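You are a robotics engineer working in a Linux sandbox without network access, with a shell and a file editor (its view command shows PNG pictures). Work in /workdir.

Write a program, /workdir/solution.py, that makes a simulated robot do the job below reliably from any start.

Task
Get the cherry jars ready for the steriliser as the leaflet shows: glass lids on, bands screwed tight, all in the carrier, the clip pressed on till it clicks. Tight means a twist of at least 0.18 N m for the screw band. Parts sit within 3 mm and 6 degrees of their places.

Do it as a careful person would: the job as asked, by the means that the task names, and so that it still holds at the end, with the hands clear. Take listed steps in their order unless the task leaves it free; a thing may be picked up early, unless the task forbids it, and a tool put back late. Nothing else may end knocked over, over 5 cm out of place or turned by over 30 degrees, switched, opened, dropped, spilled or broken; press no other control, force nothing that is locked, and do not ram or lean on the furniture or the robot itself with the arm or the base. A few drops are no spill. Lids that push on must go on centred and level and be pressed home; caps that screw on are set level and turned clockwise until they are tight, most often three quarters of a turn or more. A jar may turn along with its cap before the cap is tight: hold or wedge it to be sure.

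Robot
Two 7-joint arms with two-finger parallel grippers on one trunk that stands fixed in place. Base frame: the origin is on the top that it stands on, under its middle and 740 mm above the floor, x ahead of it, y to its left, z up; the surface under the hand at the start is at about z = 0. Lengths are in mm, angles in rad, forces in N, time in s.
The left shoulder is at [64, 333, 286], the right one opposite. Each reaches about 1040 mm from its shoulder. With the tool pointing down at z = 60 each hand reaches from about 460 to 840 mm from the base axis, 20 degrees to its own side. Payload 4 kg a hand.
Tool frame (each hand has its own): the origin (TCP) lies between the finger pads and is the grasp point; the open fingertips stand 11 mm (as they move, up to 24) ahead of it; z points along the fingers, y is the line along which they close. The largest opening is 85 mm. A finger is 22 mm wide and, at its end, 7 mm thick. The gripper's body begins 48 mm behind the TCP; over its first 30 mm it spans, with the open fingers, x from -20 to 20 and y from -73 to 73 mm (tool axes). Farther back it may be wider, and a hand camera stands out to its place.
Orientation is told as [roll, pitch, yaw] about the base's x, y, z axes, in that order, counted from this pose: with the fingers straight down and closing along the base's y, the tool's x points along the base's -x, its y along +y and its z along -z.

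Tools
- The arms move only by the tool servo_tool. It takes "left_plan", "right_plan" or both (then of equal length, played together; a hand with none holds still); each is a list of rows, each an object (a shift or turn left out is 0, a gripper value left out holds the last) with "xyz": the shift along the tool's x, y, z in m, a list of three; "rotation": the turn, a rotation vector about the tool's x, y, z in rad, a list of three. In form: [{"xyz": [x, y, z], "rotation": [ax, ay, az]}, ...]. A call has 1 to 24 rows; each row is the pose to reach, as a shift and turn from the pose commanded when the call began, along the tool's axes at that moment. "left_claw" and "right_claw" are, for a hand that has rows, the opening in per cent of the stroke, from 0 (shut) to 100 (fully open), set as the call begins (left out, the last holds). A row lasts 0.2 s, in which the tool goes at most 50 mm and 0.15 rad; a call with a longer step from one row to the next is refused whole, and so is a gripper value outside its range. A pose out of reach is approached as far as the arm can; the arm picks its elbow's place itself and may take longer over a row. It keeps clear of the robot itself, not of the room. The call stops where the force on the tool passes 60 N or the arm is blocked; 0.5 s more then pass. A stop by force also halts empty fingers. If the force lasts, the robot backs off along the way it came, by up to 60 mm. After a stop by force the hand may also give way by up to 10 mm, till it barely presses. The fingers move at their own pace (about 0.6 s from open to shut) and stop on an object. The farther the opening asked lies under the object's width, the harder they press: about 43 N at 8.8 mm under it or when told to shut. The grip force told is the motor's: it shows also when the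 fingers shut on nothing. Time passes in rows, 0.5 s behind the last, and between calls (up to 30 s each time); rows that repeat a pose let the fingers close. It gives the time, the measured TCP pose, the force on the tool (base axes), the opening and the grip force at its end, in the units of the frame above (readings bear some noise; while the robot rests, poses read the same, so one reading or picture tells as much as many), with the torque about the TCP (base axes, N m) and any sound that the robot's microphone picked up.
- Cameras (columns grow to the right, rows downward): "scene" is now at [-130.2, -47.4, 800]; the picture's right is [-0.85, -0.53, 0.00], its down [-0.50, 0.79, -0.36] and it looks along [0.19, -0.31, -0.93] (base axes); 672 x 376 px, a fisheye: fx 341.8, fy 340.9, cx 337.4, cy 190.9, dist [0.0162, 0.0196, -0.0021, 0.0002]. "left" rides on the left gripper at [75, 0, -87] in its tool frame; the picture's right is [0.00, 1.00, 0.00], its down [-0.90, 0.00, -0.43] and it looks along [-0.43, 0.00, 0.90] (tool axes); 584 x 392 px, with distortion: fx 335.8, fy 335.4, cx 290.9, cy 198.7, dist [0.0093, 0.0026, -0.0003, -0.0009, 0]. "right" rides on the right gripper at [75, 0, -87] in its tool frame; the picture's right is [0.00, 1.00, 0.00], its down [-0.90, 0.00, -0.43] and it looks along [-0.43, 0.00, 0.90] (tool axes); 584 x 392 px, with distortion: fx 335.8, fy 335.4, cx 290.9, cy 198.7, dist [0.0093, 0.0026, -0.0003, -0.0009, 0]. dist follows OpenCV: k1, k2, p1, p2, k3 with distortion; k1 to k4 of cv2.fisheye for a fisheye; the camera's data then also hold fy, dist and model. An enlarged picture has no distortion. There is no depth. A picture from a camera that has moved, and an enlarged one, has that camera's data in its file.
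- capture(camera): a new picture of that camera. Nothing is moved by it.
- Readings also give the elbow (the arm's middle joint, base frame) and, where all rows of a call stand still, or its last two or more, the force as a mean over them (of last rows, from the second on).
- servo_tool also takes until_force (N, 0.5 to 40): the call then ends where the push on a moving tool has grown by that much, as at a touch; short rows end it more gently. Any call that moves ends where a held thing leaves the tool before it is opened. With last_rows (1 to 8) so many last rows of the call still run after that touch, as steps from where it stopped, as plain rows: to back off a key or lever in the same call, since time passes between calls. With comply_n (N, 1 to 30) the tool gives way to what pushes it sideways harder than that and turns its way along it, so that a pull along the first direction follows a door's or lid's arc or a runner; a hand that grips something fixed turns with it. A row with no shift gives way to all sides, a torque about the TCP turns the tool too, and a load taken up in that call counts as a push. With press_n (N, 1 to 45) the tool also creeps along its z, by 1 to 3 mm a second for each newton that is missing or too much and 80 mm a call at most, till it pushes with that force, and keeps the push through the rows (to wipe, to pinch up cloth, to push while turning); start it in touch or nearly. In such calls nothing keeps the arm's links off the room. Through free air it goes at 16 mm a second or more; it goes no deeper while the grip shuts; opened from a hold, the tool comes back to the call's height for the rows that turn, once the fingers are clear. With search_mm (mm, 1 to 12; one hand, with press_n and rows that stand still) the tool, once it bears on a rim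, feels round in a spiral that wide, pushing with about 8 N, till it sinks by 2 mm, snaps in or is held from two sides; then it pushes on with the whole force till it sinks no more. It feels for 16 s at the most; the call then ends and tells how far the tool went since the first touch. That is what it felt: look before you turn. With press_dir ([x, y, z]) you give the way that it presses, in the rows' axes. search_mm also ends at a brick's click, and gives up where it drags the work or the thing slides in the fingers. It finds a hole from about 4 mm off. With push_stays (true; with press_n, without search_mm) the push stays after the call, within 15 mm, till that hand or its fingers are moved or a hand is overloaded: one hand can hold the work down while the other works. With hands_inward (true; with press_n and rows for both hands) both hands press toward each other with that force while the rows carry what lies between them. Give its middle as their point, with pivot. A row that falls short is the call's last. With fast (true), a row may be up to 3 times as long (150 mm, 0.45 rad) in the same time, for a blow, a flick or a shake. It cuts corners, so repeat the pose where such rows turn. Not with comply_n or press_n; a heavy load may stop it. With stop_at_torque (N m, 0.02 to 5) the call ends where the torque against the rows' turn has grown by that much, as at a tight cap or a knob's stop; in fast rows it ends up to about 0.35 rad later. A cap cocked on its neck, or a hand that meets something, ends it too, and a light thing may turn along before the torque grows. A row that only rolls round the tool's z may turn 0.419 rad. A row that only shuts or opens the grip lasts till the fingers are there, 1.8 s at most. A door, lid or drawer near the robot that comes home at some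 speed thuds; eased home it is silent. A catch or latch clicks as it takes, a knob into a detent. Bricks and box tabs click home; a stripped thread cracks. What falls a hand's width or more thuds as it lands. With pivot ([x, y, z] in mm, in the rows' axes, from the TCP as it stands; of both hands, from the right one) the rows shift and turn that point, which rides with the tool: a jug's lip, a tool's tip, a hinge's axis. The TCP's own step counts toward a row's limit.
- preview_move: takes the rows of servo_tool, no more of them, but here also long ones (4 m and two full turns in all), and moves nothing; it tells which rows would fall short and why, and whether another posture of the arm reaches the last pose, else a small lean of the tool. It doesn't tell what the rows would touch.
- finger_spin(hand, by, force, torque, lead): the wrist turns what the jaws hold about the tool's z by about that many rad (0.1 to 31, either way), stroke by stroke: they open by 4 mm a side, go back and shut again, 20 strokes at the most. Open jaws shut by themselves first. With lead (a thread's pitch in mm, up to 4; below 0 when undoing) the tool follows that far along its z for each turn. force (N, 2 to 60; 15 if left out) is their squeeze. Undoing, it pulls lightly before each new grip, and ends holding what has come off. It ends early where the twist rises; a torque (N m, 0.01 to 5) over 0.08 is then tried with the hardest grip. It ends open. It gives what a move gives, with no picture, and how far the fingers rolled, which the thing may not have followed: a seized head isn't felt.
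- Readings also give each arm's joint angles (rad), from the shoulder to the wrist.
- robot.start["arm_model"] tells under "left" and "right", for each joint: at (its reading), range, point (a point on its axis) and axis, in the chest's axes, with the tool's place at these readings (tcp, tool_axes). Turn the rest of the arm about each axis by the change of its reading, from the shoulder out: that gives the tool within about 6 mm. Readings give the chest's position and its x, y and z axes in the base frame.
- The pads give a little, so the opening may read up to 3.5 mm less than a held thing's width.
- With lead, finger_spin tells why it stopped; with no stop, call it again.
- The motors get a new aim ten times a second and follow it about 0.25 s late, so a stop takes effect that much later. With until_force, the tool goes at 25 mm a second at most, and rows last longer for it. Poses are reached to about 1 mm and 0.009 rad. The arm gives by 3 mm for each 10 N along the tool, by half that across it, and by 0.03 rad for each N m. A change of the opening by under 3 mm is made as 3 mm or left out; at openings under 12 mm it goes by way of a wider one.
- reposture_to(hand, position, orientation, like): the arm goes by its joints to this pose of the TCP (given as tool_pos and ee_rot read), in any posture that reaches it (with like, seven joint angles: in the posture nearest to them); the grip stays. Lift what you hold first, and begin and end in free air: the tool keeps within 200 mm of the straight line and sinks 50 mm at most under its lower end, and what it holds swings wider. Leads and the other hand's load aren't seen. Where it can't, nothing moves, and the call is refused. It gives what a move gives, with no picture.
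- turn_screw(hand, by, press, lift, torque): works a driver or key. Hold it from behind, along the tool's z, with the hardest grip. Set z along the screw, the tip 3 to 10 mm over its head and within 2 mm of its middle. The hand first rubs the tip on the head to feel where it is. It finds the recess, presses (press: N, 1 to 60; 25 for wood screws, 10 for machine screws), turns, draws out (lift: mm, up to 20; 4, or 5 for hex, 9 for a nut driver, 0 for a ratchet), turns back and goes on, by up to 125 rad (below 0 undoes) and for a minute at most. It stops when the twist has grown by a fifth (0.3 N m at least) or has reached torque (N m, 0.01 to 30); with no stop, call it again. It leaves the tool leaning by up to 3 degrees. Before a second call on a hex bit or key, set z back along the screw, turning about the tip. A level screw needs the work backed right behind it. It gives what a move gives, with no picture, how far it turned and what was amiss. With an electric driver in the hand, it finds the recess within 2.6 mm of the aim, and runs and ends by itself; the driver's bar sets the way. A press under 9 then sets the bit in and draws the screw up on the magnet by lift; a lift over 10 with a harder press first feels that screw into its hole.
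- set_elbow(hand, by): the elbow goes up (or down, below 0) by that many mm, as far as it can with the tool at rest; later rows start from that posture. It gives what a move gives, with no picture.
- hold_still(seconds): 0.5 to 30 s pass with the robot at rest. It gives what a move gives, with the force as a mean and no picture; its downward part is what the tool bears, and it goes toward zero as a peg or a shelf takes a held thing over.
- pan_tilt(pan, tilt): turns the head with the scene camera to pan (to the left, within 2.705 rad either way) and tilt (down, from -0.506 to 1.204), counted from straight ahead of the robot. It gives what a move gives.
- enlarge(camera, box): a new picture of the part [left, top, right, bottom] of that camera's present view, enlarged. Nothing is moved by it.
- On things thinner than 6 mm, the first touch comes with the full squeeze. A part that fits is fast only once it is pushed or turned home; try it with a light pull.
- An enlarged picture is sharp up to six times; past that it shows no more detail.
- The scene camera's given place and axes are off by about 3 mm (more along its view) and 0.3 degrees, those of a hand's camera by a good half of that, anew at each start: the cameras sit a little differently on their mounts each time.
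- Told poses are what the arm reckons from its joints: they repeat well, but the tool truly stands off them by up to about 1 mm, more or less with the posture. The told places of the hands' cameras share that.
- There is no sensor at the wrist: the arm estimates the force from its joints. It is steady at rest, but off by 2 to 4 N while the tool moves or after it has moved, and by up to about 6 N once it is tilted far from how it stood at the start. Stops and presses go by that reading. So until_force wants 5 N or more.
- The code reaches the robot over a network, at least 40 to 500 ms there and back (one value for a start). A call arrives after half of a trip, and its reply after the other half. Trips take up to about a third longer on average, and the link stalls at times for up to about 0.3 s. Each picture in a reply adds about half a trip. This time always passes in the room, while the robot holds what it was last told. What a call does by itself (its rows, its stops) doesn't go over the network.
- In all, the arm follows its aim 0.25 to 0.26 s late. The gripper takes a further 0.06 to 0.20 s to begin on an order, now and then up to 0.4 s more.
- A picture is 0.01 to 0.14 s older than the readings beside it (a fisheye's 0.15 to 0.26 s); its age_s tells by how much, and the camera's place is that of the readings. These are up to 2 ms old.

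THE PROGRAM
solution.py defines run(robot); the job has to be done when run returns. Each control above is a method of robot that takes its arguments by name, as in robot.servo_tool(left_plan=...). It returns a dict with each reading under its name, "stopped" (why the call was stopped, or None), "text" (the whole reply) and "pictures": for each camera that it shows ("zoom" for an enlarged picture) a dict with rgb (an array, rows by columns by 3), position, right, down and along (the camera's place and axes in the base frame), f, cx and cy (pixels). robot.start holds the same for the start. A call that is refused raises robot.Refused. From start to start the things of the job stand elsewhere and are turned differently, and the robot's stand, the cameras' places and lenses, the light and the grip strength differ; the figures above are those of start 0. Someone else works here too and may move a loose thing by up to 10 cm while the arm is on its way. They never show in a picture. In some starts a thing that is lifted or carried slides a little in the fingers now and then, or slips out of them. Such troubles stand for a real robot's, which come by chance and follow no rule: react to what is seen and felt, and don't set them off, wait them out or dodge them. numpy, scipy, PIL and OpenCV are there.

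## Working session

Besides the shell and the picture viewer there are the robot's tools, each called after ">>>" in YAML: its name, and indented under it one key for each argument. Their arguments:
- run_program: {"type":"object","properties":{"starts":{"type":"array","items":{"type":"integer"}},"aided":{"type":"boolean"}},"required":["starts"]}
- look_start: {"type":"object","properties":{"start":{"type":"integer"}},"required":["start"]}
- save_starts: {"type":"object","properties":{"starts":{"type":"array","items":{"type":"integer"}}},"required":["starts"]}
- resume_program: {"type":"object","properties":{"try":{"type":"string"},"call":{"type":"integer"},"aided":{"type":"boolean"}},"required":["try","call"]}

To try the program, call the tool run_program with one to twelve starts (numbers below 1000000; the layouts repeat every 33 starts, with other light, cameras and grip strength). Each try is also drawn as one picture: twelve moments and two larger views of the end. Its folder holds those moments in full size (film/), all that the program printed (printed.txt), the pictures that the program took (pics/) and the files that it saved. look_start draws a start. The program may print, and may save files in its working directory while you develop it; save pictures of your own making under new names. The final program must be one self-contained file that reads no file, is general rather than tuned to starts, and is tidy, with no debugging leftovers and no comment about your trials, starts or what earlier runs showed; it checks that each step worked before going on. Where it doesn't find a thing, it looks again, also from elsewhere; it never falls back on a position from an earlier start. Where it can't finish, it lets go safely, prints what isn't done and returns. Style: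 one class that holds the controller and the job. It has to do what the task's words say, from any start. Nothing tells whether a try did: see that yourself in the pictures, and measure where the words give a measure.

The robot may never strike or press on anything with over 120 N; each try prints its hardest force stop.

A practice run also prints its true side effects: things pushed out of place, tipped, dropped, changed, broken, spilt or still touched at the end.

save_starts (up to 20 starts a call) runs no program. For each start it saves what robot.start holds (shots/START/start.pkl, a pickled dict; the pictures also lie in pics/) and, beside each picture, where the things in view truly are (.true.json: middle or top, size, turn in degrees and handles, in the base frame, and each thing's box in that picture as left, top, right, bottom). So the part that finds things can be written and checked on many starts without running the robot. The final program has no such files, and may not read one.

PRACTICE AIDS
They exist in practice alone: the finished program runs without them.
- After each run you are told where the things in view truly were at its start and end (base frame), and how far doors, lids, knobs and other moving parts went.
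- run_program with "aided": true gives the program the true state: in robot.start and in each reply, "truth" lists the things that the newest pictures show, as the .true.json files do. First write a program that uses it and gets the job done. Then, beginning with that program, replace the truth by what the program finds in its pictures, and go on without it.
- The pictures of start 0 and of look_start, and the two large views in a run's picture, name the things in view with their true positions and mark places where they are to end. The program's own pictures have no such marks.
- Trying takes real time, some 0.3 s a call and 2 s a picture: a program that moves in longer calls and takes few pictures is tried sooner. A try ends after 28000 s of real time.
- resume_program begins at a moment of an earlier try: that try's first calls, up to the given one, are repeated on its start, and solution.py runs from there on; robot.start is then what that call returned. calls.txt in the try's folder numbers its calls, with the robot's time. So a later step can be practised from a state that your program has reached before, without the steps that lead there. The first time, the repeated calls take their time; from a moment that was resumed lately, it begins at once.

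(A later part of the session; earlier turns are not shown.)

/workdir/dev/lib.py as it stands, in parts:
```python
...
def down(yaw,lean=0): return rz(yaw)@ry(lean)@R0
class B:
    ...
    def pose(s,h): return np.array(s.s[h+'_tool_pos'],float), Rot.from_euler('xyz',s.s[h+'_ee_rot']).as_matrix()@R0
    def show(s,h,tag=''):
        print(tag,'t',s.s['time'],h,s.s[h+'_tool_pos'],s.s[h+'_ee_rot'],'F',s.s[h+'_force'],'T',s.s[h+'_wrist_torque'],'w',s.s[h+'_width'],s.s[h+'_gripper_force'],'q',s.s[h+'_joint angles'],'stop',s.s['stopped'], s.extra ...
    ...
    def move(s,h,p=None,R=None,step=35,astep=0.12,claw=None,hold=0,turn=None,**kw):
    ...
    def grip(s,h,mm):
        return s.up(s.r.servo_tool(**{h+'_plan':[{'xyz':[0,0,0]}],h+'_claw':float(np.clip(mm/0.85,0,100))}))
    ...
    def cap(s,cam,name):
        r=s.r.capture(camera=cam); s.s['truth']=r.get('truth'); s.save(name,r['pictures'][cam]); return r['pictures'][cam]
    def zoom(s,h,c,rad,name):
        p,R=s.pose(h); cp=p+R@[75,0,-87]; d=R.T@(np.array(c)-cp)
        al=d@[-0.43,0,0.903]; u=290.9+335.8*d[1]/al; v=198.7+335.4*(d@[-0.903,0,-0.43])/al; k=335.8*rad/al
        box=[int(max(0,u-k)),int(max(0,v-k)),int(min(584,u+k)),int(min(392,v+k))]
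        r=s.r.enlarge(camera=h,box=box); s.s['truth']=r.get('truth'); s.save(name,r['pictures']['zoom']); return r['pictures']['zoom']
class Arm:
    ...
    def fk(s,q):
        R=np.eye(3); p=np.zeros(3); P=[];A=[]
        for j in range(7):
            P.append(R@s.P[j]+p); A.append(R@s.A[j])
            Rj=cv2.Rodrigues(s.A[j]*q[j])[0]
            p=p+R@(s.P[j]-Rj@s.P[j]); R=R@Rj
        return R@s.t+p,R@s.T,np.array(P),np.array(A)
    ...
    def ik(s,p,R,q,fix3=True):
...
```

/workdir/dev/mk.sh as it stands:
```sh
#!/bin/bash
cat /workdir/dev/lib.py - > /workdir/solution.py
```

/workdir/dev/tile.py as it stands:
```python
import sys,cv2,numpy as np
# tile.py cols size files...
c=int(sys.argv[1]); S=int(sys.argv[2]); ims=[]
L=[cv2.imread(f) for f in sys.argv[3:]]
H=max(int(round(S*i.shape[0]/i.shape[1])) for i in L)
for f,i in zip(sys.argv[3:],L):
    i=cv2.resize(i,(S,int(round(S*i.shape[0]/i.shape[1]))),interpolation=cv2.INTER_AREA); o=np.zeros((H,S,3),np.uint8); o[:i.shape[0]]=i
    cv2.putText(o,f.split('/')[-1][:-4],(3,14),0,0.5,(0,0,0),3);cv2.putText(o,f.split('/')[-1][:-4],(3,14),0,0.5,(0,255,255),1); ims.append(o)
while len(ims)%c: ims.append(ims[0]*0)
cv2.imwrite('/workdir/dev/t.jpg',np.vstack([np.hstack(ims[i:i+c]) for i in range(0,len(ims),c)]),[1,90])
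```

```bash
cd /workdir; head -30 runs/006_start16/printed.txt | sed -E 's/F \[.*\] w 85.1 [0-9.-]+//' | cut -c1-260; cd runs/006_start16;  python3 ../../dev/tile.py 2 584 mast[1-4].png
```

```text
 t 2.9 left [419.7, 330.3, 394.4] [0.0, 0.0, -0.002]  q [-0.492, 0.143, -0.578, 1.447, 0.077, 1.573, 3.061] stop None []
  want [-1.213  0.195  0.     1.341 -0.     1.605  0.27 ]
 t 12.0 left [199.8, 700.3, 399.7] [0.002, 0.0, -2.199]  q [-1.152, 0.194, 0.082, 1.344, -0.017, 1.606, 0.288] stop None []
  want [-0.004  0.194  0.     1.566  0.     1.381  0.004]
 t 19.8 right [449.9, -330.5, 329.9] [0.0, 0.005, -3.14]  q [0.012, 0.19, 0.021, 1.571, -0.005, 1.375, 0.012] stop None []
0 t 19.8 right [449.9, -330.5, 329.9] [0.0, 0.005, -3.14]  q [0.012, 0.19, 0.021, 1.571, -0.005, 1.375, 0.012] stop None []
hold t 24.9 right [449.9, -330.3, 329.9] [0.0, 0.005, -3.138]  q [0.012, 0.19, 0.019, 1.571, -0.003, 1.375, 0.012] stop None []
z t 26.1 right [449.5, -329.9, 279.7] [0.0, -0.005, 3.136]  q [0.01, 0.227, 0.019, 1.689, -0.005, 1.23, 0.003] stop None []
z t 27.5 right [450.5, -329.8, 230.0] [0.0, -0.003, -3.138]  q [0.009, 0.279, 0.016, 1.792, -0.005, 1.073, 0.012] stop None []
z t 28.8 right [449.8, -330.0, 180.0] [0.0, 0.003, 3.136]  q [0.009, 0.34, 0.017, 1.89, -0.007, 0.908, 0.005] stop None []
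z t 30.1 right [449.9, -330.0, 129.9] [0.0, -0.001, -3.138]  q [0.007, 0.429, 0.014, 1.957, -0.009, 0.757, 0.016] stop None []
zup t 31.9 right [449.6, -329.8, 250.7] [0.0, 0.0, -3.138]  q [0.009, 0.251, 0.016, 1.756, -0.005, 1.133, 0.01] stop None []
y t 33.4 right [400.3, -249.9, 249.8] [0.004, 0.0, 3.134]  q [0.178, 0.166, -0.059, 1.871, 0.014, 1.103, -0.251] stop None []
y t 34.9 right [400.0, -169.7, 249.9] [0.004, 0.0, -3.14]  q [0.335, 0.229, -0.129, 1.794, 0.035, 1.122, -0.473] stop None []
y t 36.5 right [400.3, -90.2, 250.7] [-0.009, 0.0, -3.14]  q [0.478, 0.316, -0.171, 1.674, 0.051, 1.152, -0.658] stop None []
y t 37.9 right [399.0, -9.7, 250.1] [0.0, 0.0, 3.142]  q [0.63, 0.431, -0.187, 1.503, 0.084, 1.215, -0.829] stop None []
y t 39.4 right [400.3, 69.2, 249.7] [0.005, 0.0, -3.142]  q [0.759, 0.569, -0.183, 1.278, 0.103, 1.309, -0.942] stop None []
y t 41.0 right [400.1, 151.3, 250.3] [0.0, 0.0, 3.141]  q [0.878, 0.73, -0.169, 0.981, 0.113, 1.438, -1.021] stop None []
x t 42.7 right [299.8, 98.7, 250.0] [-0.007, 0.003, 3.14]  q [0.935, 0.483, -0.195, 1.421, 0.096, 1.239, -1.14] stop None []
x t 44.1 right [200.1, 99.6, 250.4] [0.004, 0.002, -3.142]  q [1.1, 0.403, -0.225, 1.55, 0.098, 1.203, -1.342] stop None []
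x t 45.4 right [149.7, 100.0, 250.0] [0.003, 0.0, 3.142]  q [1.189, 0.379, -0.246, 1.592, 0.098, 1.187, -1.456] stop None []
yaw t 47.9 right [150.2, 100.1, 250.2] [-0.004, 0.0, -2.637]  q [1.108, 0.387, -0.356, 1.592, 0.14, 1.185, -0.988] stop None []
yaw t 49.8 right [150.1, 100.1, 250.1] [-0.001, -0.002, -2.143]  q [1.016, 0.41, -0.496, 1.587, 0.202, 1.197, -0.553] stop None []
yaw t 51.7 right [149.9, 100.0, 249.7] [-0.002, 0.0, -1.642]  q [0.944, 0.431, -0.609, 1.585, 0.258, 1.206, -0.103] stop None []
  want [ 0.417  0.025  0.     1.761  0.     1.356 -0.417]
rep t 54.9 right [349.9, -200.7, 330.2] [0.0, -0.003, 3.14]  q [0.387, 0.028, -0.028, 1.758, 0.0, 1.36, -0.417] stop None []
long t 56.9 right [249.6, -99.6, 249.3] [0.004, 0.004, -3.14]  q [0.632, 0.059, -0.264, 2.0, 0.023, 1.086, -0.904] stop None []
long t 59.7 right [450.9, -330.4, 329.0] [-0.005, -0.002, -3.14]  q [0.106, 0.195, 0.143, 1.569, -0.033, 1.381, 0.042] stop None []
elb t 63.4 right [450.7, -330.0, 328.9] [-0.003, 0.0, -3.14]  q [0.983, 0.508, 1.559, 1.595, -0.511, 1.546, 0.592] stop None []
long t 64.9 right [449.8, -330.6, 230.3] [-0.003, -0.002, -3.14]  q [0.923, 0.6, 1.45, 1.826, -0.625, 1.299, 0.698] stop None []
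```

View /workdir/dev/t.jpg

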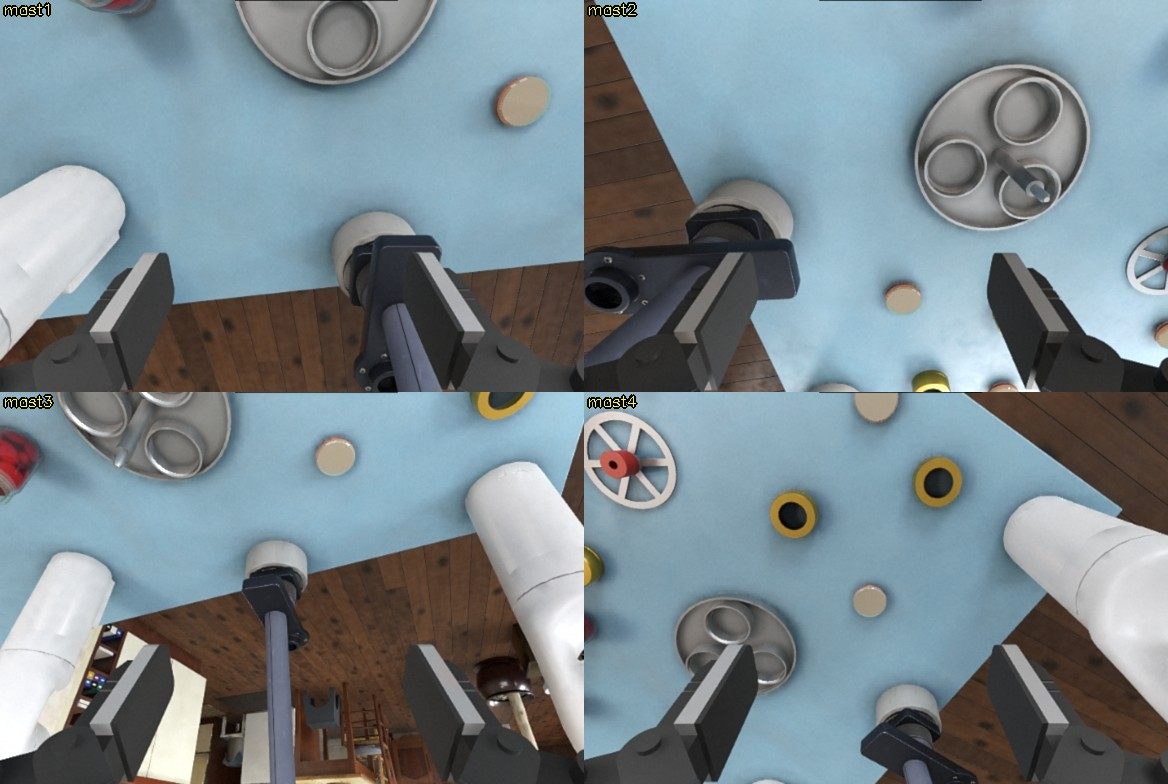

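```bash
cd /workdir; cat > dev/pinv.py <<'E'
import sys; sys.path.insert(0,'dev')
from lib import *
np.set_printoptions(precision=3,suppress=True,linewidth=200)
log=pickle.load(open('runs/006_start16/log.pkl','rb'))
a=Arm(log[0][1]['arm_model']['right'],np.array([0,0,285.8]))
for (t0,s0),(t1,s1) in zip(log,log[1:]):
    q=np.array(s0['right_joint angles']); q1=np.array(s1['right_joint angles'])
    p0,Ra,_,_=a.fk(q); p1,Rb,_,_=a.fk(q1); w=Rot.from_matrix(Ra.T@Rb).as_rotvec()
    for i in range(1,21):
        q=a.ik(p0+(p1-p0)*i/20,Ra@Rot.from_rotvec(w*i/20).as_matrix(),q,False)
    print(t1,q-q1,p1-s1['right_tool_pos'])
E
python3 dev/pinv.py
dev/mk.sh <<'E'
def run(robot):
    b=B(robot)
    b.move('left',[420,330,395])
    b.rep('left',[200,700,400],down(np.pi*1.3))
    h='right'
    def z(c,r,n):
        try: b.zoom(h,c,r,n)
        except robot.Refused as e: print(n,e)
    # tool leans so that the outboard camera looks back, nearly level
    R=down(np.pi/2+0.2,-0.75)
    b.rep(h,[540,-300,300],R); b.show(h)
    b.move(h,[545,-290,65],R); b.show(h); b.cap(h,'side_full'); z([529,-206,7],36,'lid_side'); z([497,-89,14],70,'clip_side')
    b.move(h,[540,-300,300],R)
    R=down(np.pi+0.2,-0.75)
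    b.rep(h,[400,-140,300],R); b.show(h)
    b.move(h,[400,-140,65],R); b.show(h); z([316,-160,10],40,'band_side')
    b.move(h,[400,-140,250],R); R=down(np.pi-0.3,-0.75)
    b.move(h,[425,10,250],R);b.move(h,[425,10,130],R); b.show(h)
    b.cap(h,'car_side_full'); z([276,61,50],100,'car_side');z([276,61,100],30,'post_side')
    b.move(h,[425,10,300],R)
    R=down(np.pi,0); b.rep(h,[300,61,300],R); b.move(h,[290,61,180],R); z([276,61,20],140,'car_top')
    b.move(h,[290,61,300],R); b.rep(h,[400,-400,350],R)
    h='left'
    R=down(-np.pi/2-0.1,-0.75)
    b.rep(h,[455,430,300],R); b.move(h,[455,440,80],R); b.show(h); z([443,331,39],70,'jar_side'); z([443,331,70],35,'neck_side')
    b.move(h,[455,440,300],R)
E
```

```text
hold [ 0.001 -0.     0.001  0.    -0.     0.     0.   ] [0.377 0.187 0.154]
z [ 0.    -0.     0.001  0.    -0.     0.     0.   ] [ 0.036 -0.566  0.181]
z [-0. -0. -0.  0.  0.  0. -0.] [ 0.827 -0.165  0.009]
z [ 0. -0.  0.  0. -0.  0.  0.] [ 0.489 -0.214  0.411]
z [-0.    -0.    -0.001 -0.     0.     0.    -0.   ] [0.577 0.188 0.194]
zup [ 0.    -0.     0.001  0.    -0.     0.     0.   ] [ 0.675 -0.055  0.349]
y [-0.  0. -0. -0.  0.  0. -0.] [ 0.798 -0.173  0.419]
y [ 0.001 -0.     0.001  0.    -0.    -0.     0.   ] [ 0.076  0.39  -0.202]
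y [ 0.001 -0.     0.001  0.    -0.    -0.     0.   ] [ 0.081  0.222 -0.3  ]
y [ 0. -0.  0.  0. -0. -0.  0.] [0.104 0.164 0.089]
y [-0.002  0.    -0.003 -0.     0.002  0.    -0.001] [ 0.032 -0.222 -0.696]
y [-0.002  0.    -0.004 -0.     0.003  0.    -0.002] [ 0.525 -0.107 -0.488]
x [-0.002  0.    -0.003 -0.     0.002  0.    -0.001] [0.245 0.175 0.015]
x [-0.002  0.    -0.004 -0.     0.002  0.    -0.001] [ 0.08  -0.484 -0.05 ]
x [ 0. -0.  0.  0. -0. -0.  0.] [-0.033 -0.119 -0.604]
yaw [ 0.    -0.     0.001  0.    -0.    -0.     0.   ] [0.476 0.405 0.09 ]
yaw [ 0.02  -0.005  0.03   0.001 -0.014 -0.002  0.013] [-0.161  0.155 -0.34 ]
yaw [-0.002  0.001 -0.004 -0.     0.002  0.    -0.002] [0.478 0.475 0.173]
rep [-0.096  0.003 -0.1   -0.003  0.003 -0.    -0.004] [-0.016 -0.117 -0.385]
long [ 0.005 -0.     0.005  0.    -0.    -0.     0.   ] [0.176 0.159 0.401]
long [ 0.009 -0.     0.012  0.    -0.002  0.     0.002] [ 0.049 -0.252  0.031]
elb [-0.875 -0.314 -1.417 -0.026  0.48  -0.166 -0.552] [ 0.174 -0.03   0.405]
long [ 0.001  0.004  0.005  0.    -0.004  0.003  0.004] [-0.491  0.558 -0.038]
elb [ 0.362  0.281  0.704  0.01  -0.38   0.196  0.424] [ 0.035  0.157 -0.149]
```

>>> run_program:
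  starts: [16]
  aided: true

```text
start 16: the program crashed; ended at 30 s after 9 calls; force stops 0; side effects: none; picture: runs/007_start16/film.png
truly, at the start (base frame, mm): jar carrier middle [276.0, 61.0, 57.0], turned 98.0 degrees; cherry jar middle [443.0, 331.0, 39.0], turned -89.0 degrees; glass lid middle [172.0, -122.0, 7.0], turned 107.0 degrees; cherry jar middle [470.0, 167.0, 39.0], turned -63.0 degrees; glass lid middle [315.0, -317.0, 7.0], turned 79.0 degrees; cherry jar middle [270.0, 236.0, 39.0], turned -13.0 degrees; glass lid middle [529.0, -206.0, 7.0], turned 113.0 degrees; screw band middle [500.0, 70.0, 11.0], turned 111.0 degrees; screw band middle [316.0, -160.0, 11.0], turned 83.0 degrees; screw band middle [207.0, -294.0, 11.0], turned -73.0 degrees; spring clip middle [497.0, -89.0, 14.0], turned -80.0 degrees; jar leaflet middle [650.0, 119.0, 133.0], turned -82.0 degrees
truly, at the end (base frame, mm): jar carrier middle [276.0, 61.0, 57.0], turned 98.0 degrees; cherry jar middle [443.0, 331.0, 39.0], turned -89.0 degrees; glass lid middle [172.0, -122.0, 7.0], turned 107.0 degrees; cherry jar middle [470.0, 167.0, 39.0], turned -63.0 degrees; glass lid middle [315.0, -317.0, 7.0], turned 79.0 degrees; cherry jar middle [270.0, 236.0, 39.0], turned -13.0 degrees; glass lid middle [529.0, -206.0, 7.0], turned 113.0 degrees; screw band middle [500.0, 70.0, 11.0], turned 111.0 degrees; screw band middle [316.0, -160.0, 11.0], turned 83.0 degrees; screw band middle [207.0, -294.0, 11.0], turned -73.0 degrees; spring clip middle [497.0, -89.0, 14.0], turned -80.0 degrees; knurled nut middle [155.0, 698.0, 6.0], turned -82.0 degrees; domed lid middle [292.0, 727.0, 18.0], turned -82.0 degrees; crank middle [150.0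, 581.0, 17.0], turned -82.0 degrees; scrap dish middle [241.0, 579.0, 11.0], turned -82.0 degrees
  want [-1.213  0.195  0.     1.341 -0.     1.605  0.27 ]
  want [-0.329  0.641  0.     1.242 -0.633  1.673 -0.972]
 t 22.6 right [540.0, -300.3, 300.0] [0.0, -0.747, 1.775] F [-1.6, 1.2, -0.6] T [0.25, -0.04, -0.11] w 85.1 0.0 q [-0.323, 0.642, 0.01, 1.237, -0.635, 1.679, -0.967] stop None []
 t 24.9 right [544.7, -288.9, 65.2] [0.0, -0.754, 1.77] F [-2.4, -0.9, 0.6] T [0.25, -0.1, -0.26] w 85.1 0.0 q [-0.312, 0.962, -0.007, 1.461, -0.681, 1.234, -0.66] stop None []
Traceback (most recent call last):
  File "solution.py", line 104, in run
    b.rep(h,[400,-140,300],R); b.show(h)
    ~~~~~^^^^^^^^^^^^^^^^^^^^
  File "solution.py", line 87, in _rep
    r=s.up(s.r.reposture_to(hand=h,position=list(map(float,p)),orientation=list(map(float,e)),like=list(map(float,q))))
           ~~~~~~~~~~~~~~~~^^^^^^^^^^^^^^^^^^^^^^^^^^^^^^^^^^^^^^^^^^^^^^^^^^^^^^^^^^^^^^^^^^^^^^^^^^^^^^^^^^^^^^^^^^^
Refused: it found no way there; nothing moved
```

```bash
cd /workdir
dev/mk.sh <<'E'
def run(robot):
    b=B(robot)
    b.move('left',[420,330,395])
    b.rep('left',[200,700,400],down(np.pi*1.3))
    h='right'
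    def z(c,r,n):
        try: b.zoom(h,c,r,n)
        except robot.Refused as e: print(n,e)
    R=down(np.pi+0.2,-0.75)
    b.rep(h,[400,-140,250],down(np.pi+0.2)); b.show(h)
    b.move(h,[400,-140,150],R);b.move(h,[400,-140,65],R); b.show(h); z([316,-160,10],40,'band_side')
    b.move(h,[400,-140,180],R); R=down(np.pi/2+0.2,-0.75)
    b.move(h,[300,-80,200],R);b.move(h,[300,-80,130],R); b.show(h)
    b.move(h,[300,-80,250],down(np.pi))
    R=down(np.pi,0); b.rep(h,[300,61,300],R); b.move(h,[290,61,180],R); z([276,61,20],140,'car_top')
    b.move(h,[290,61,300],R); b.rep(h,[400,-400,350],R)
    h='left'
    R=down(-np.pi/2-0.1,-0.75)
    b.rep(h,[455,430,300],down(-np.pi/2-0.1));b.move(h,[455,440,200],R);  b.move(h,[455,440,80],R); b.show(h); z([443,331,39],70,'jar_side'); z([443,331,70],35,'neck_side')
    b.move(h,[455,440,200],R)
    R=down(-np.pi/2-0.6,-0.75)
    b.move(h,[350,180,200],R);  b.move(h,[350,180,130],R); b.show(h)
    b.cap(h,'car_side_full'); z([276,61,50],130,'car_side');z([276,61,100],30,'post_side')
E
```

```text
(no output)
```

>>> run_program:
  starts: [16]
  aided: true

```text
start 16: the program ran to its end; ended at 65 s after 26 calls; force stops 0; side effects: none; picture: runs/008_start16/film.png
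truly, at the start (base frame, mm): jar carrier middle [276.0, 61.0, 57.0], turned 98.0 degrees; cherry jar middle [443.0, 331.0, 39.0], turned -89.0 degrees; glass lid middle [172.0, -122.0, 7.0], turned 107.0 degrees; cherry jar middle [470.0, 167.0, 39.0], turned -63.0 degrees; glass lid middle [315.0, -317.0, 7.0], turned 79.0 degrees; cherry jar middle [270.0, 236.0, 39.0], turned -13.0 degrees; glass lid middle [529.0, -206.0, 7.0], turned 113.0 degrees; screw band middle [500.0, 70.0, 11.0], turned 111.0 degrees; screw band middle [316.0, -160.0, 11.0], turned 83.0 degrees; screw band middle [207.0, -294.0, 11.0], turned -73.0 degrees; spring clip middle [497.0, -89.0, 14.0], turned -80.0 degrees; jar leaflet middle [650.0, 119.0, 133.0], turned -82.0 degrees
truly, at the end (base frame, mm): jar carrier middle [276.0, 61.0, 57.0], turned 98.0 degrees; cherry jar middle [443.0, 331.0, 39.0], turned -89.0 degrees; glass lid middle [172.0, -122.0, 7.0], turned 107.0 degrees; cherry jar middle [470.0, 167.0, 39.0], turned -63.0 degrees; glass lid middle [315.0, -317.0, 7.0], turned 79.0 degrees; cherry jar middle [270.0, 236.0, 39.0], turned -13.0 degrees; glass lid middle [529.0, -206.0, 7.0], turned 113.0 degrees; screw band middle [500.0, 70.0, 11.0], turned 111.0 degrees; screw band middle [316.0, -160.0, 11.0], turned 83.0 degrees; screw band middle [207.0, -294.0, 11.0], turned -73.0 degrees; spring clip middle [497.0, -89.0, 14.0], turned -80.0 degrees; jar leaflet middle [650.0, 119.0, 133.0], turned -82.0 degrees; scrap dish middle [241.0, 579.0, 11.0], turned -82.0 degrees
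  want [-1.213  0.195  0.     1.341 -0.     1.605  0.27 ]
  want [ 0.506  0.252  0.     1.759  0.     1.131 -0.306]
 t 20.7 right [399.8, -140.2, 250.0] [0.0, 0.001, -2.943] F [-1.7, 0.4, 0.6] T [0.03, -0.24, -0.11] w 85.1 0.0 q [0.525, 0.25, 0.024, 1.761, -0.007, 1.129, -0.3] stop None []
 t 24.6 right [400.1, -139.3, 64.5] [0.004, -0.75, -2.941] F [-2.4, -0.7, 0.6] T [0.07, -0.18, 0.05] w 85.1 0.0 q [0.393, 1.033, -0.017, 1.274, -0.122, 1.574, -0.159] stop None []
 t 32.1 right [299.7, -80.1, 129.8] [0.0, -0.752, 1.773] F [-1.7, 0.2, 2.8] T [-0.11, -0.2, -0.14] w 85.1 0.0 q [0.206, 0.487, 0.079, 2.372, -1.244, 0.845, -0.38] stop None []
  want [ 1.017  0.369  0.     1.422  0.     1.35  -1.017]
  want [-0.207  0.086  0.     1.631  0.     1.425  0.207]
  want [-0.251  0.251  0.     1.59  -0.     1.301 -1.219]
 t 56.2 left [454.2, 440.4, 79.6] [-0.002, -0.754, -1.674] F [-1.6, -1.7, -1.7] T [0.0, -0.02, 0.03] w 85.1 0.0 q [-0.693, 0.895, -0.056, 1.567, -0.504, 1.281, -0.524] stop None []
 t 63.0 left [350.6, 179.9, 130.6] [-0.001, -0.755, -2.164] F [-1.6, -0.7, -2.1] T [0.0, 0.12, 0.04] w 85.1 0.0 q [-0.236, 0.653, -0.244, 1.962, -0.522, 1.075, -0.592] stop None []
```

```bash
cd /workdir/runs; python3 ../dev/tile.py 3 600 007_start16/{lid_side,clip_side}.png 008_start16/{band_side,jar_side,neck_side,car_side,post_side,car_top}.png
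```

```text
(no output)
```

View /workdir/dev/t.jpg

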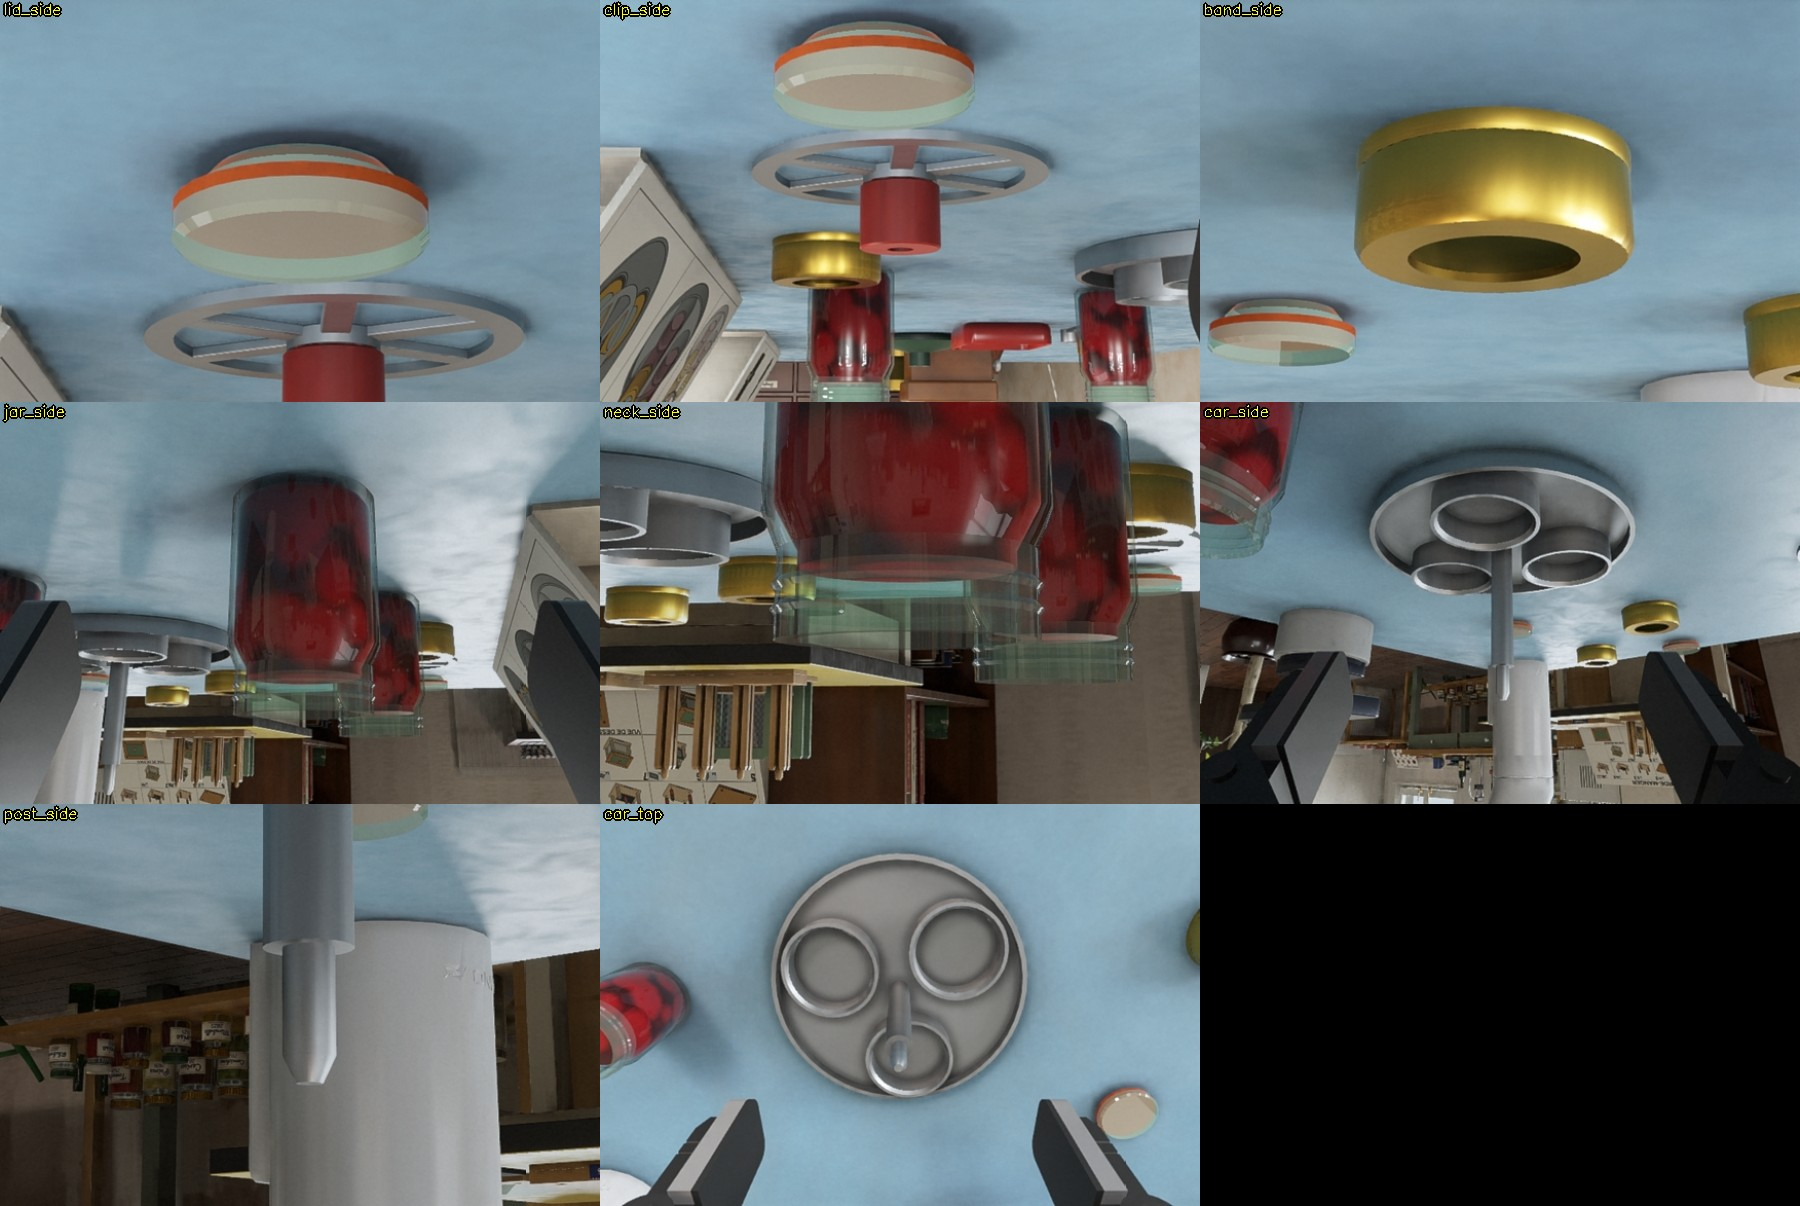

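```bash
cd /workdir; cat > dev/grid.py <<'E'
import sys; sys.path.insert(0,'/workdir/dev')
from lib import *
def proj(p,X):
    d=X-p['position']; z=d@p['along']
    return np.stack([p['cx']+p['f']*(d@p['right'])/z,p['cy']+p.get('fy',p['f'])*(d@p['down'])/z],-1)
def plane(f,o,a,b,ra,rb,s,g=5):
    p=pickle.load(open(f,'rb'))['pic']
    U,V=np.meshgrid(np.arange(ra[0],ra[1],1/s),np.arange(rb[1],rb[0],-1/s))
    uv=proj(p,np.array(o)+U[...,None]*a+V[...,None]*b).astype('f4')
    im=cv2.remap(p['rgb'][:,:,::-1],uv[...,0],uv[...,1],cv2.INTER_CUBIC); ov=im.copy()
    for u in range(int(np.ceil(ra[0]/g))*g,ra[1],g):
        x=int((u-ra[0])*s); cv2.line(ov,(x,0),(x,9999),(255,255,255),1); 
        if u%(2*g)==0: cv2.putText(im,str(u),(x-6,12),0,0.4,(0,0,0),2);cv2.putText(im,str(u),(x-6,12),0,0.4,(0,255,255),1)
    for v in range(int(np.ceil(rb[0]/g))*g,rb[1],g):
        y=int((rb[1]-v)*s); cv2.line(ov,(0,y),(9999,y),(255,255,255),1); cv2.putText(im,str(v),(0,y+4),0,0.4,(0,0,0),2); cv2.putText(im,str(v),(0,y+4),0,0.4,(0,255,255),1)
    return cv2.addWeighted(im,0.75,ov,0.25,0)
def side(f,c,w,zr,s,g=5):
    p=pickle.load(open(f,'rb'))['pic']; d=np.r_[c-p['position'][:2],0]; d/=np.linalg.norm(d)
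    print(f,p['position'],np.linalg.norm(c-p['position'][:2]))
    return plane(f,np.r_[c,0],np.array([d[1],-d[0],0]),np.array([0,0,1.]),(-w,w),zr,s,g)
def pack(rows):
    R=[]
    for r in rows:
        H=max(i.shape[0] for i in r); R.append(np.hstack([np.pad(i,((0,H-i.shape[0]),(0,4),(0,0))) for i in r]))
    W=max(r.shape[1] for r in R); cv2.imwrite('/workdir/dev/t.jpg',np.vstack([np.pad(r,((0,4),(0,W-r.shape[1]),(0,0))) for r in R]),[1,90])
if __name__=='__main__':
    a='runs/007_start16/';b='runs/008_start16/'
    pack([[side(a+'lid_side.pkl',np.array([529,-206]),30,(-10,30),9),side(a+'clip_side.pkl',np.array([497,-89]),60,(-15,40),5),side(b+'band_side.pkl',np.array([316,-160]),35,(-15,35),7)],
      [side(b+'jar_side.pkl',np.array([443,331]),35,(-15,90),6),side(b+'post_side.pkl',np.array([276,61]),15,(80,120),15),plane(b+'car_top.pkl',[276,61,24],np.array([1.,0,0]),np.array([0,1.,0]),(-95,95),(-95,95),4,10)]])
E
python3 dev/grid.py
```

```text
runs/007_start16/lid_side.pkl [ 566.8 -400.    76.7] 197.64827345565152
runs/007_start16/clip_side.pkl [ 566.8 -400.    76.7] 318.73663109219183
runs/008_start16/band_side.pkl [ 511.2 -117.1   77. ] 199.8585749974216
runs/008_start16/jar_side.pkl [466.7 554.3  92.1] 224.55418054447344
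runs/008_start16/post_side.pkl [414.8 274.5 143.6] 254.65209600551103
```

View /workdir/dev/t.jpg

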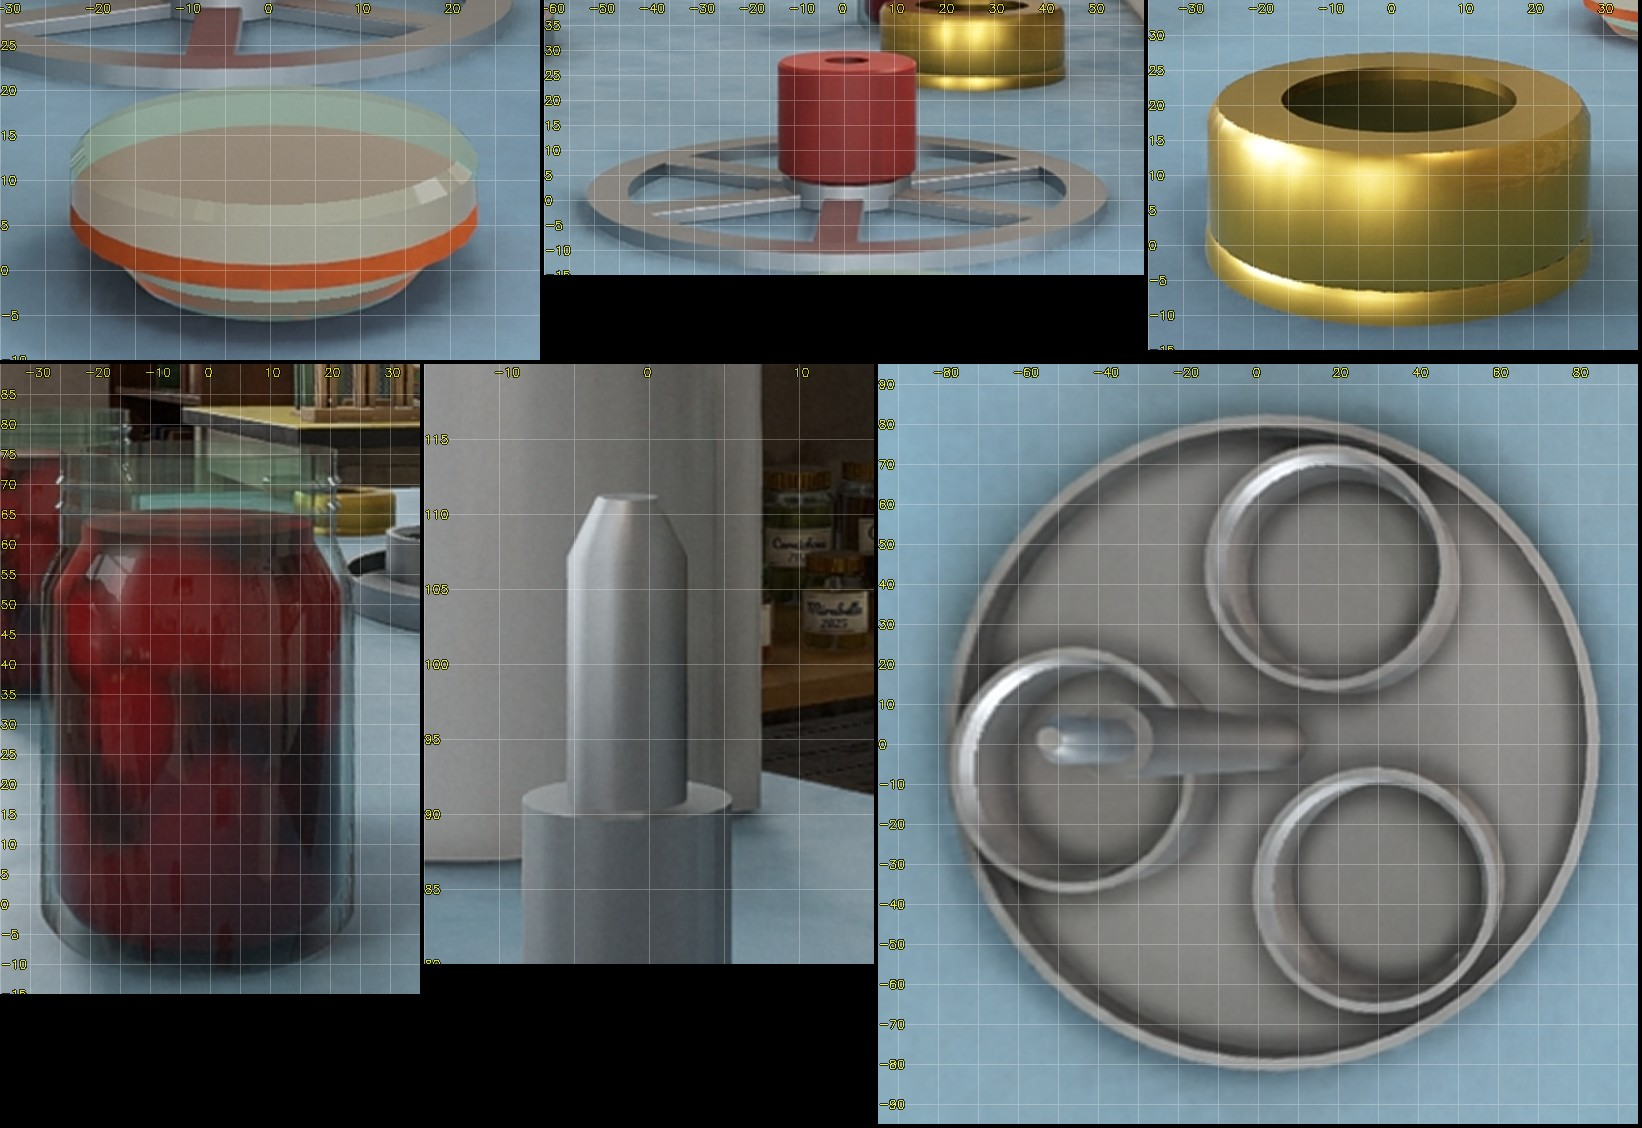

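```bash
cd /workdir
dev/mk.sh <<'E'
def tr(b,*names):
    b.s['truth']=b.r.capture(camera='scene')['truth']
    for t in b.s['truth']:
        if np.hypot(t['centre'][0]-276,t['centre'][1]-61)<90: print('    T',{k:v for k,v in t.items() if k not in('box','size')})
def run(robot):
    b=B(robot)
    b.move('left',[420,330,395]); b.rep('right',[400,-400,350],down(np.pi))
    C=np.array([276,61.]); A=np.radians([68,308,188]); S=[C+47.5*np.array([np.cos(a),np.sin(a)]) for a in A]
    h='left'
    for k,J in enumerate([[470,167],[443,331]]):
        y0=np.pi-0.3 if False else -np.pi/2-0.2
        b.rep(h,J+[250],down(y0)); b.move(h,J+[110],claw=100); b.zoom(h,J+[50],60,f'jar_pre{k}'); b.move(h,J+[50]); b.move(h,J+[50],down(y0)); b.show(h,'at')
        b.grip(h,0); b.show(h,'grip'); b.move(h,J+[180]); b.show(h,'lift'); b.cap(h,f'jar_held{k}'); b.zoom(h,b.pose(h)[0]-[0,0,10],70,f'jar_heldz{k}')
        y=A[k]+np.pi  # camera outboard of the carrier
        y=A[k] if k==1 else y
        b.move(h,list(S[k])+[180],down(y)); b.move(h,list(S[k])+[90],down(y)); b.move(h,list(S[k])+[85],down(y)); b.show(h,'over'); b.cap(h,f'jar_over{k}')
        b.move(h,list(S[k])+[45],down(y),step=5,until_force=10); b.show(h,'down')
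        b.grip(h,70); b.show(h,'open'); b.move(h,list(S[k])+[200]); b.zoom(h,list(C)+[40],130,f'jar_in{k}')
        b.move(h,list(S[k])+[260])
    b.move(h,[400,400,330]); tr(b)
    h='right'; k=1; y=A[k]+np.pi
    L=[315,-317]
    b.rep(h,L+[250],down(y)); b.move(h,L+[80]); b.move(h,L+[27.5]); b.move(h,L+[27.5],down(y)); b.grip(h,0); b.show(h,'grip'); b.move(h,L+[160]); b.cap(h,'lid_held')
    b.move(h,list(S[k])+[160],down(y)); b.move(h,list(S[k])+[120],down(y)); b.move(h,list(S[k])+[115],down(y)); b.cap(h,'lid_over')
    b.move(h,list(S[k])+[95],down(y),step=4,until_force=8); b.show(h,'down'); b.grip(h,60); b.move(h,list(S[k])+[180]); b.zoom(h,list(S[k])+[80],50,'lid_on'); tr(b)
    L=[316,-160]
    b.move(h,L+[180],claw=100); b.move(h,L+[27]); b.move(h,L+[27],down(y)); b.grip(h,0); b.show(h,'grip'); b.move(h,L+[160]); b.cap(h,'band_held')
    b.move(h,list(S[k])+[160],down(y+0.8)); b.move(h,list(S[k])+[130],down(y+0.8)); b.move(h,list(S[k])+[125],down(y+0.8)); b.cap(h,'band_over')
    b.move(h,list(S[k])+[85],step=4,until_force=8); b.show(h,'down'); tr(b)
E
```

```text
(no output)
```

>>> run_program:
  starts: [16]
  aided: true

```text
start 16: the program ran to its end; ended at 121 s after 68 calls; force stops 0; side effects: cherry band is still touched; picture: runs/009_start16/film.png
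truly, at the start (base frame, mm): jar carrier middle [276.0, 61.0, 57.0], turned 98.0 degrees; cherry jar middle [443.0, 331.0, 39.0], turned -89.0 degrees; glass lid middle [172.0, -122.0, 7.0], turned 107.0 degrees; cherry jar middle [470.0, 167.0, 39.0], turned -63.0 degrees; glass lid middle [315.0, -317.0, 7.0], turned 79.0 degrees; cherry jar middle [270.0, 236.0, 39.0], turned -13.0 degrees; glass lid middle [529.0, -206.0, 7.0], turned 113.0 degrees; screw band middle [500.0, 70.0, 11.0], turned 111.0 degrees; screw band middle [316.0, -160.0, 11.0], turned 83.0 degrees; screw band middle [207.0, -294.0, 11.0], turned -73.0 degrees; spring clip middle [497.0, -89.0, 14.0], turned -80.0 degrees; jar leaflet middle [650.0, 119.0, 133.0], turned -82.0 degrees
truly, at the end (base frame, mm): jar carrier middle [276.0, 61.0, 57.0], turned 98.0 degrees; cherry jar middle [305.0, 23.0, 43.0], turned -43.0 degrees; glass lid middle [172.0, -122.0, 7.0], turned 107.0 degrees; cherry jar middle [294.0, 104.0, 43.0], turned -74.0 degrees; glass lid middle [304.0, 24.0, 83.0], turned 78.0 degrees; cherry jar middle [270.0, 236.0, 39.0], turned -13.0 degrees; glass lid middle [529.0, -206.0, 7.0], turned 113.0 degrees; screw band middle [500.0, 70.0, 11.0], turned 111.0 degrees; screw band middle [305.0, 23.0, 88.0], turned 129.0 degrees; screw band middle [207.0, -294.0, 11.0], turned -73.0 degrees; spring clip middle [497.0, -89.0, 14.0], turned -80.0 degrees; jar leaflet middle [650.0, 119.0, 133.0], turned -82.0 degrees; scrap dish middle [241.0, 579.0, 11.0], turned -82.0 degrees
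4.0, 104.0, 43.0], 'yaw': -74.0, 'tilt': 0, 'foot_top_z': [4.0, 82.0]}
  want [ 0.046 -0.055  0.     2.11   0.     1.086 -0.953]
grip t 88.4 right [315.4, -316.2, 27.7] [-0.002, -0.003, 2.231] F [0.0, -1.0, 1.2] T [0.14, 0.0, 0.05] w 46.1 43.7 q [0.033, 0.532, -0.014, 2.475, 0.024, 0.136, -0.979] stop None []
down t 99.1 right [304.9, 24.4, 103.6] [0.002, 0.0, 2.239] F [0.7, 0.1, 3.3] T [0.05, 0.31, -0.07] w 46.1 43.3 q [0.829, 0.56, -0.192, 1.847, 0.148, 0.75, -2.004] stop stopped in row 6 (right hand): the force on the tool changed by as much as was asked; the commanded pose now lies on the row's line, as far along as the tool got ["stopped in row 6 (right hand): the force on the tool changed by as much as was asked; the commanded pose now lies on the row's line, as far along as the tool got"]
    T {'name': 'jar carrier', 'centre': [276.0, 61.0, 57.0], 'yaw': 98.0, 'tilt': 0, 'foot_top_z': [0.0, 113.0]}
    T {'name': 'cherry jar', 'centre': [306.0, 24.0, 43.0], 'yaw': -42.0, 'tilt': 0, 'foot_top_z': [4.0, 82.0]}
    T {'name': 'cherry jar', 'centre': [294.0, 104.0, 43.0], 'yaw': -74.0, 'tilt': 0, 'foot_top_z': [4.0, 82.0]}
    T {'name': 'glass lid', 'centre': [307.0, 25.0, 83.0], 'yaw': 77.0, 'tilt': 0, 'foot_top_z': [76.0, 90.0]}
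grip t 110.5 right [316.4, -160.7, 27.2] [0.002, 0.0, 2.239] F [0.5, -1.7, 1.9] T [0.3, 0.07, -0.02] w 53.1 43.1 q [0.538, 0.571, -0.056, 2.311, 0.117, 0.265, -1.599] stop None []
down t 120.2 right [305.7, 23.2, 104.3] [0.002, -0.003, 3.032] F [-0.6, -1.1, 3.2] T [0.19, 0.07, -0.14] w 53.1 43.8 q [0.737, 0.576, -0.321, 1.843, 0.246, 0.766, -1.3] stop stopped in row 8 (right hand): the force on the tool changed by as much as was asked; the commanded pose now lies on the row's line, as far along as the tool got ["stopped in row 8 (right hand): the force on the tool changed by as much as was asked; the commanded pose now lies on the row's line, as far along as the tool got"]
    T {'name': 'jar carrier', 'centre': [276.0, 61.0, 57.0], 'yaw': 98.0, 'tilt': 0, 'foot_top_z': [0.0, 113.0]}
    T {'name': 'cherry jar', 'centre': [305.0, 23.0, 43.0], 'yaw': -43.0, 'tilt': 0, 'foot_top_z': [4.0, 82.0]}
    T {'name': 'cherry jar', 'centre': [294.0, 104.0, 43.0], 'yaw': -74.0, 'tilt': 0, 'foot_top_z': [4.0, 82.0]}
    T {'name': 'glass lid', 'centre': [304.0, 24.0, 83.0], 'yaw': 78.0, 'tilt': 0, 'foot_top_z': [76.0, 90.0]}
    T {'name': 'screw band', 'centre': [305.0, 23.0, 88.0], 'yaw': 129.0, 'tilt': 0, 'foot_top_z': [77.0, 98.0]}
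```

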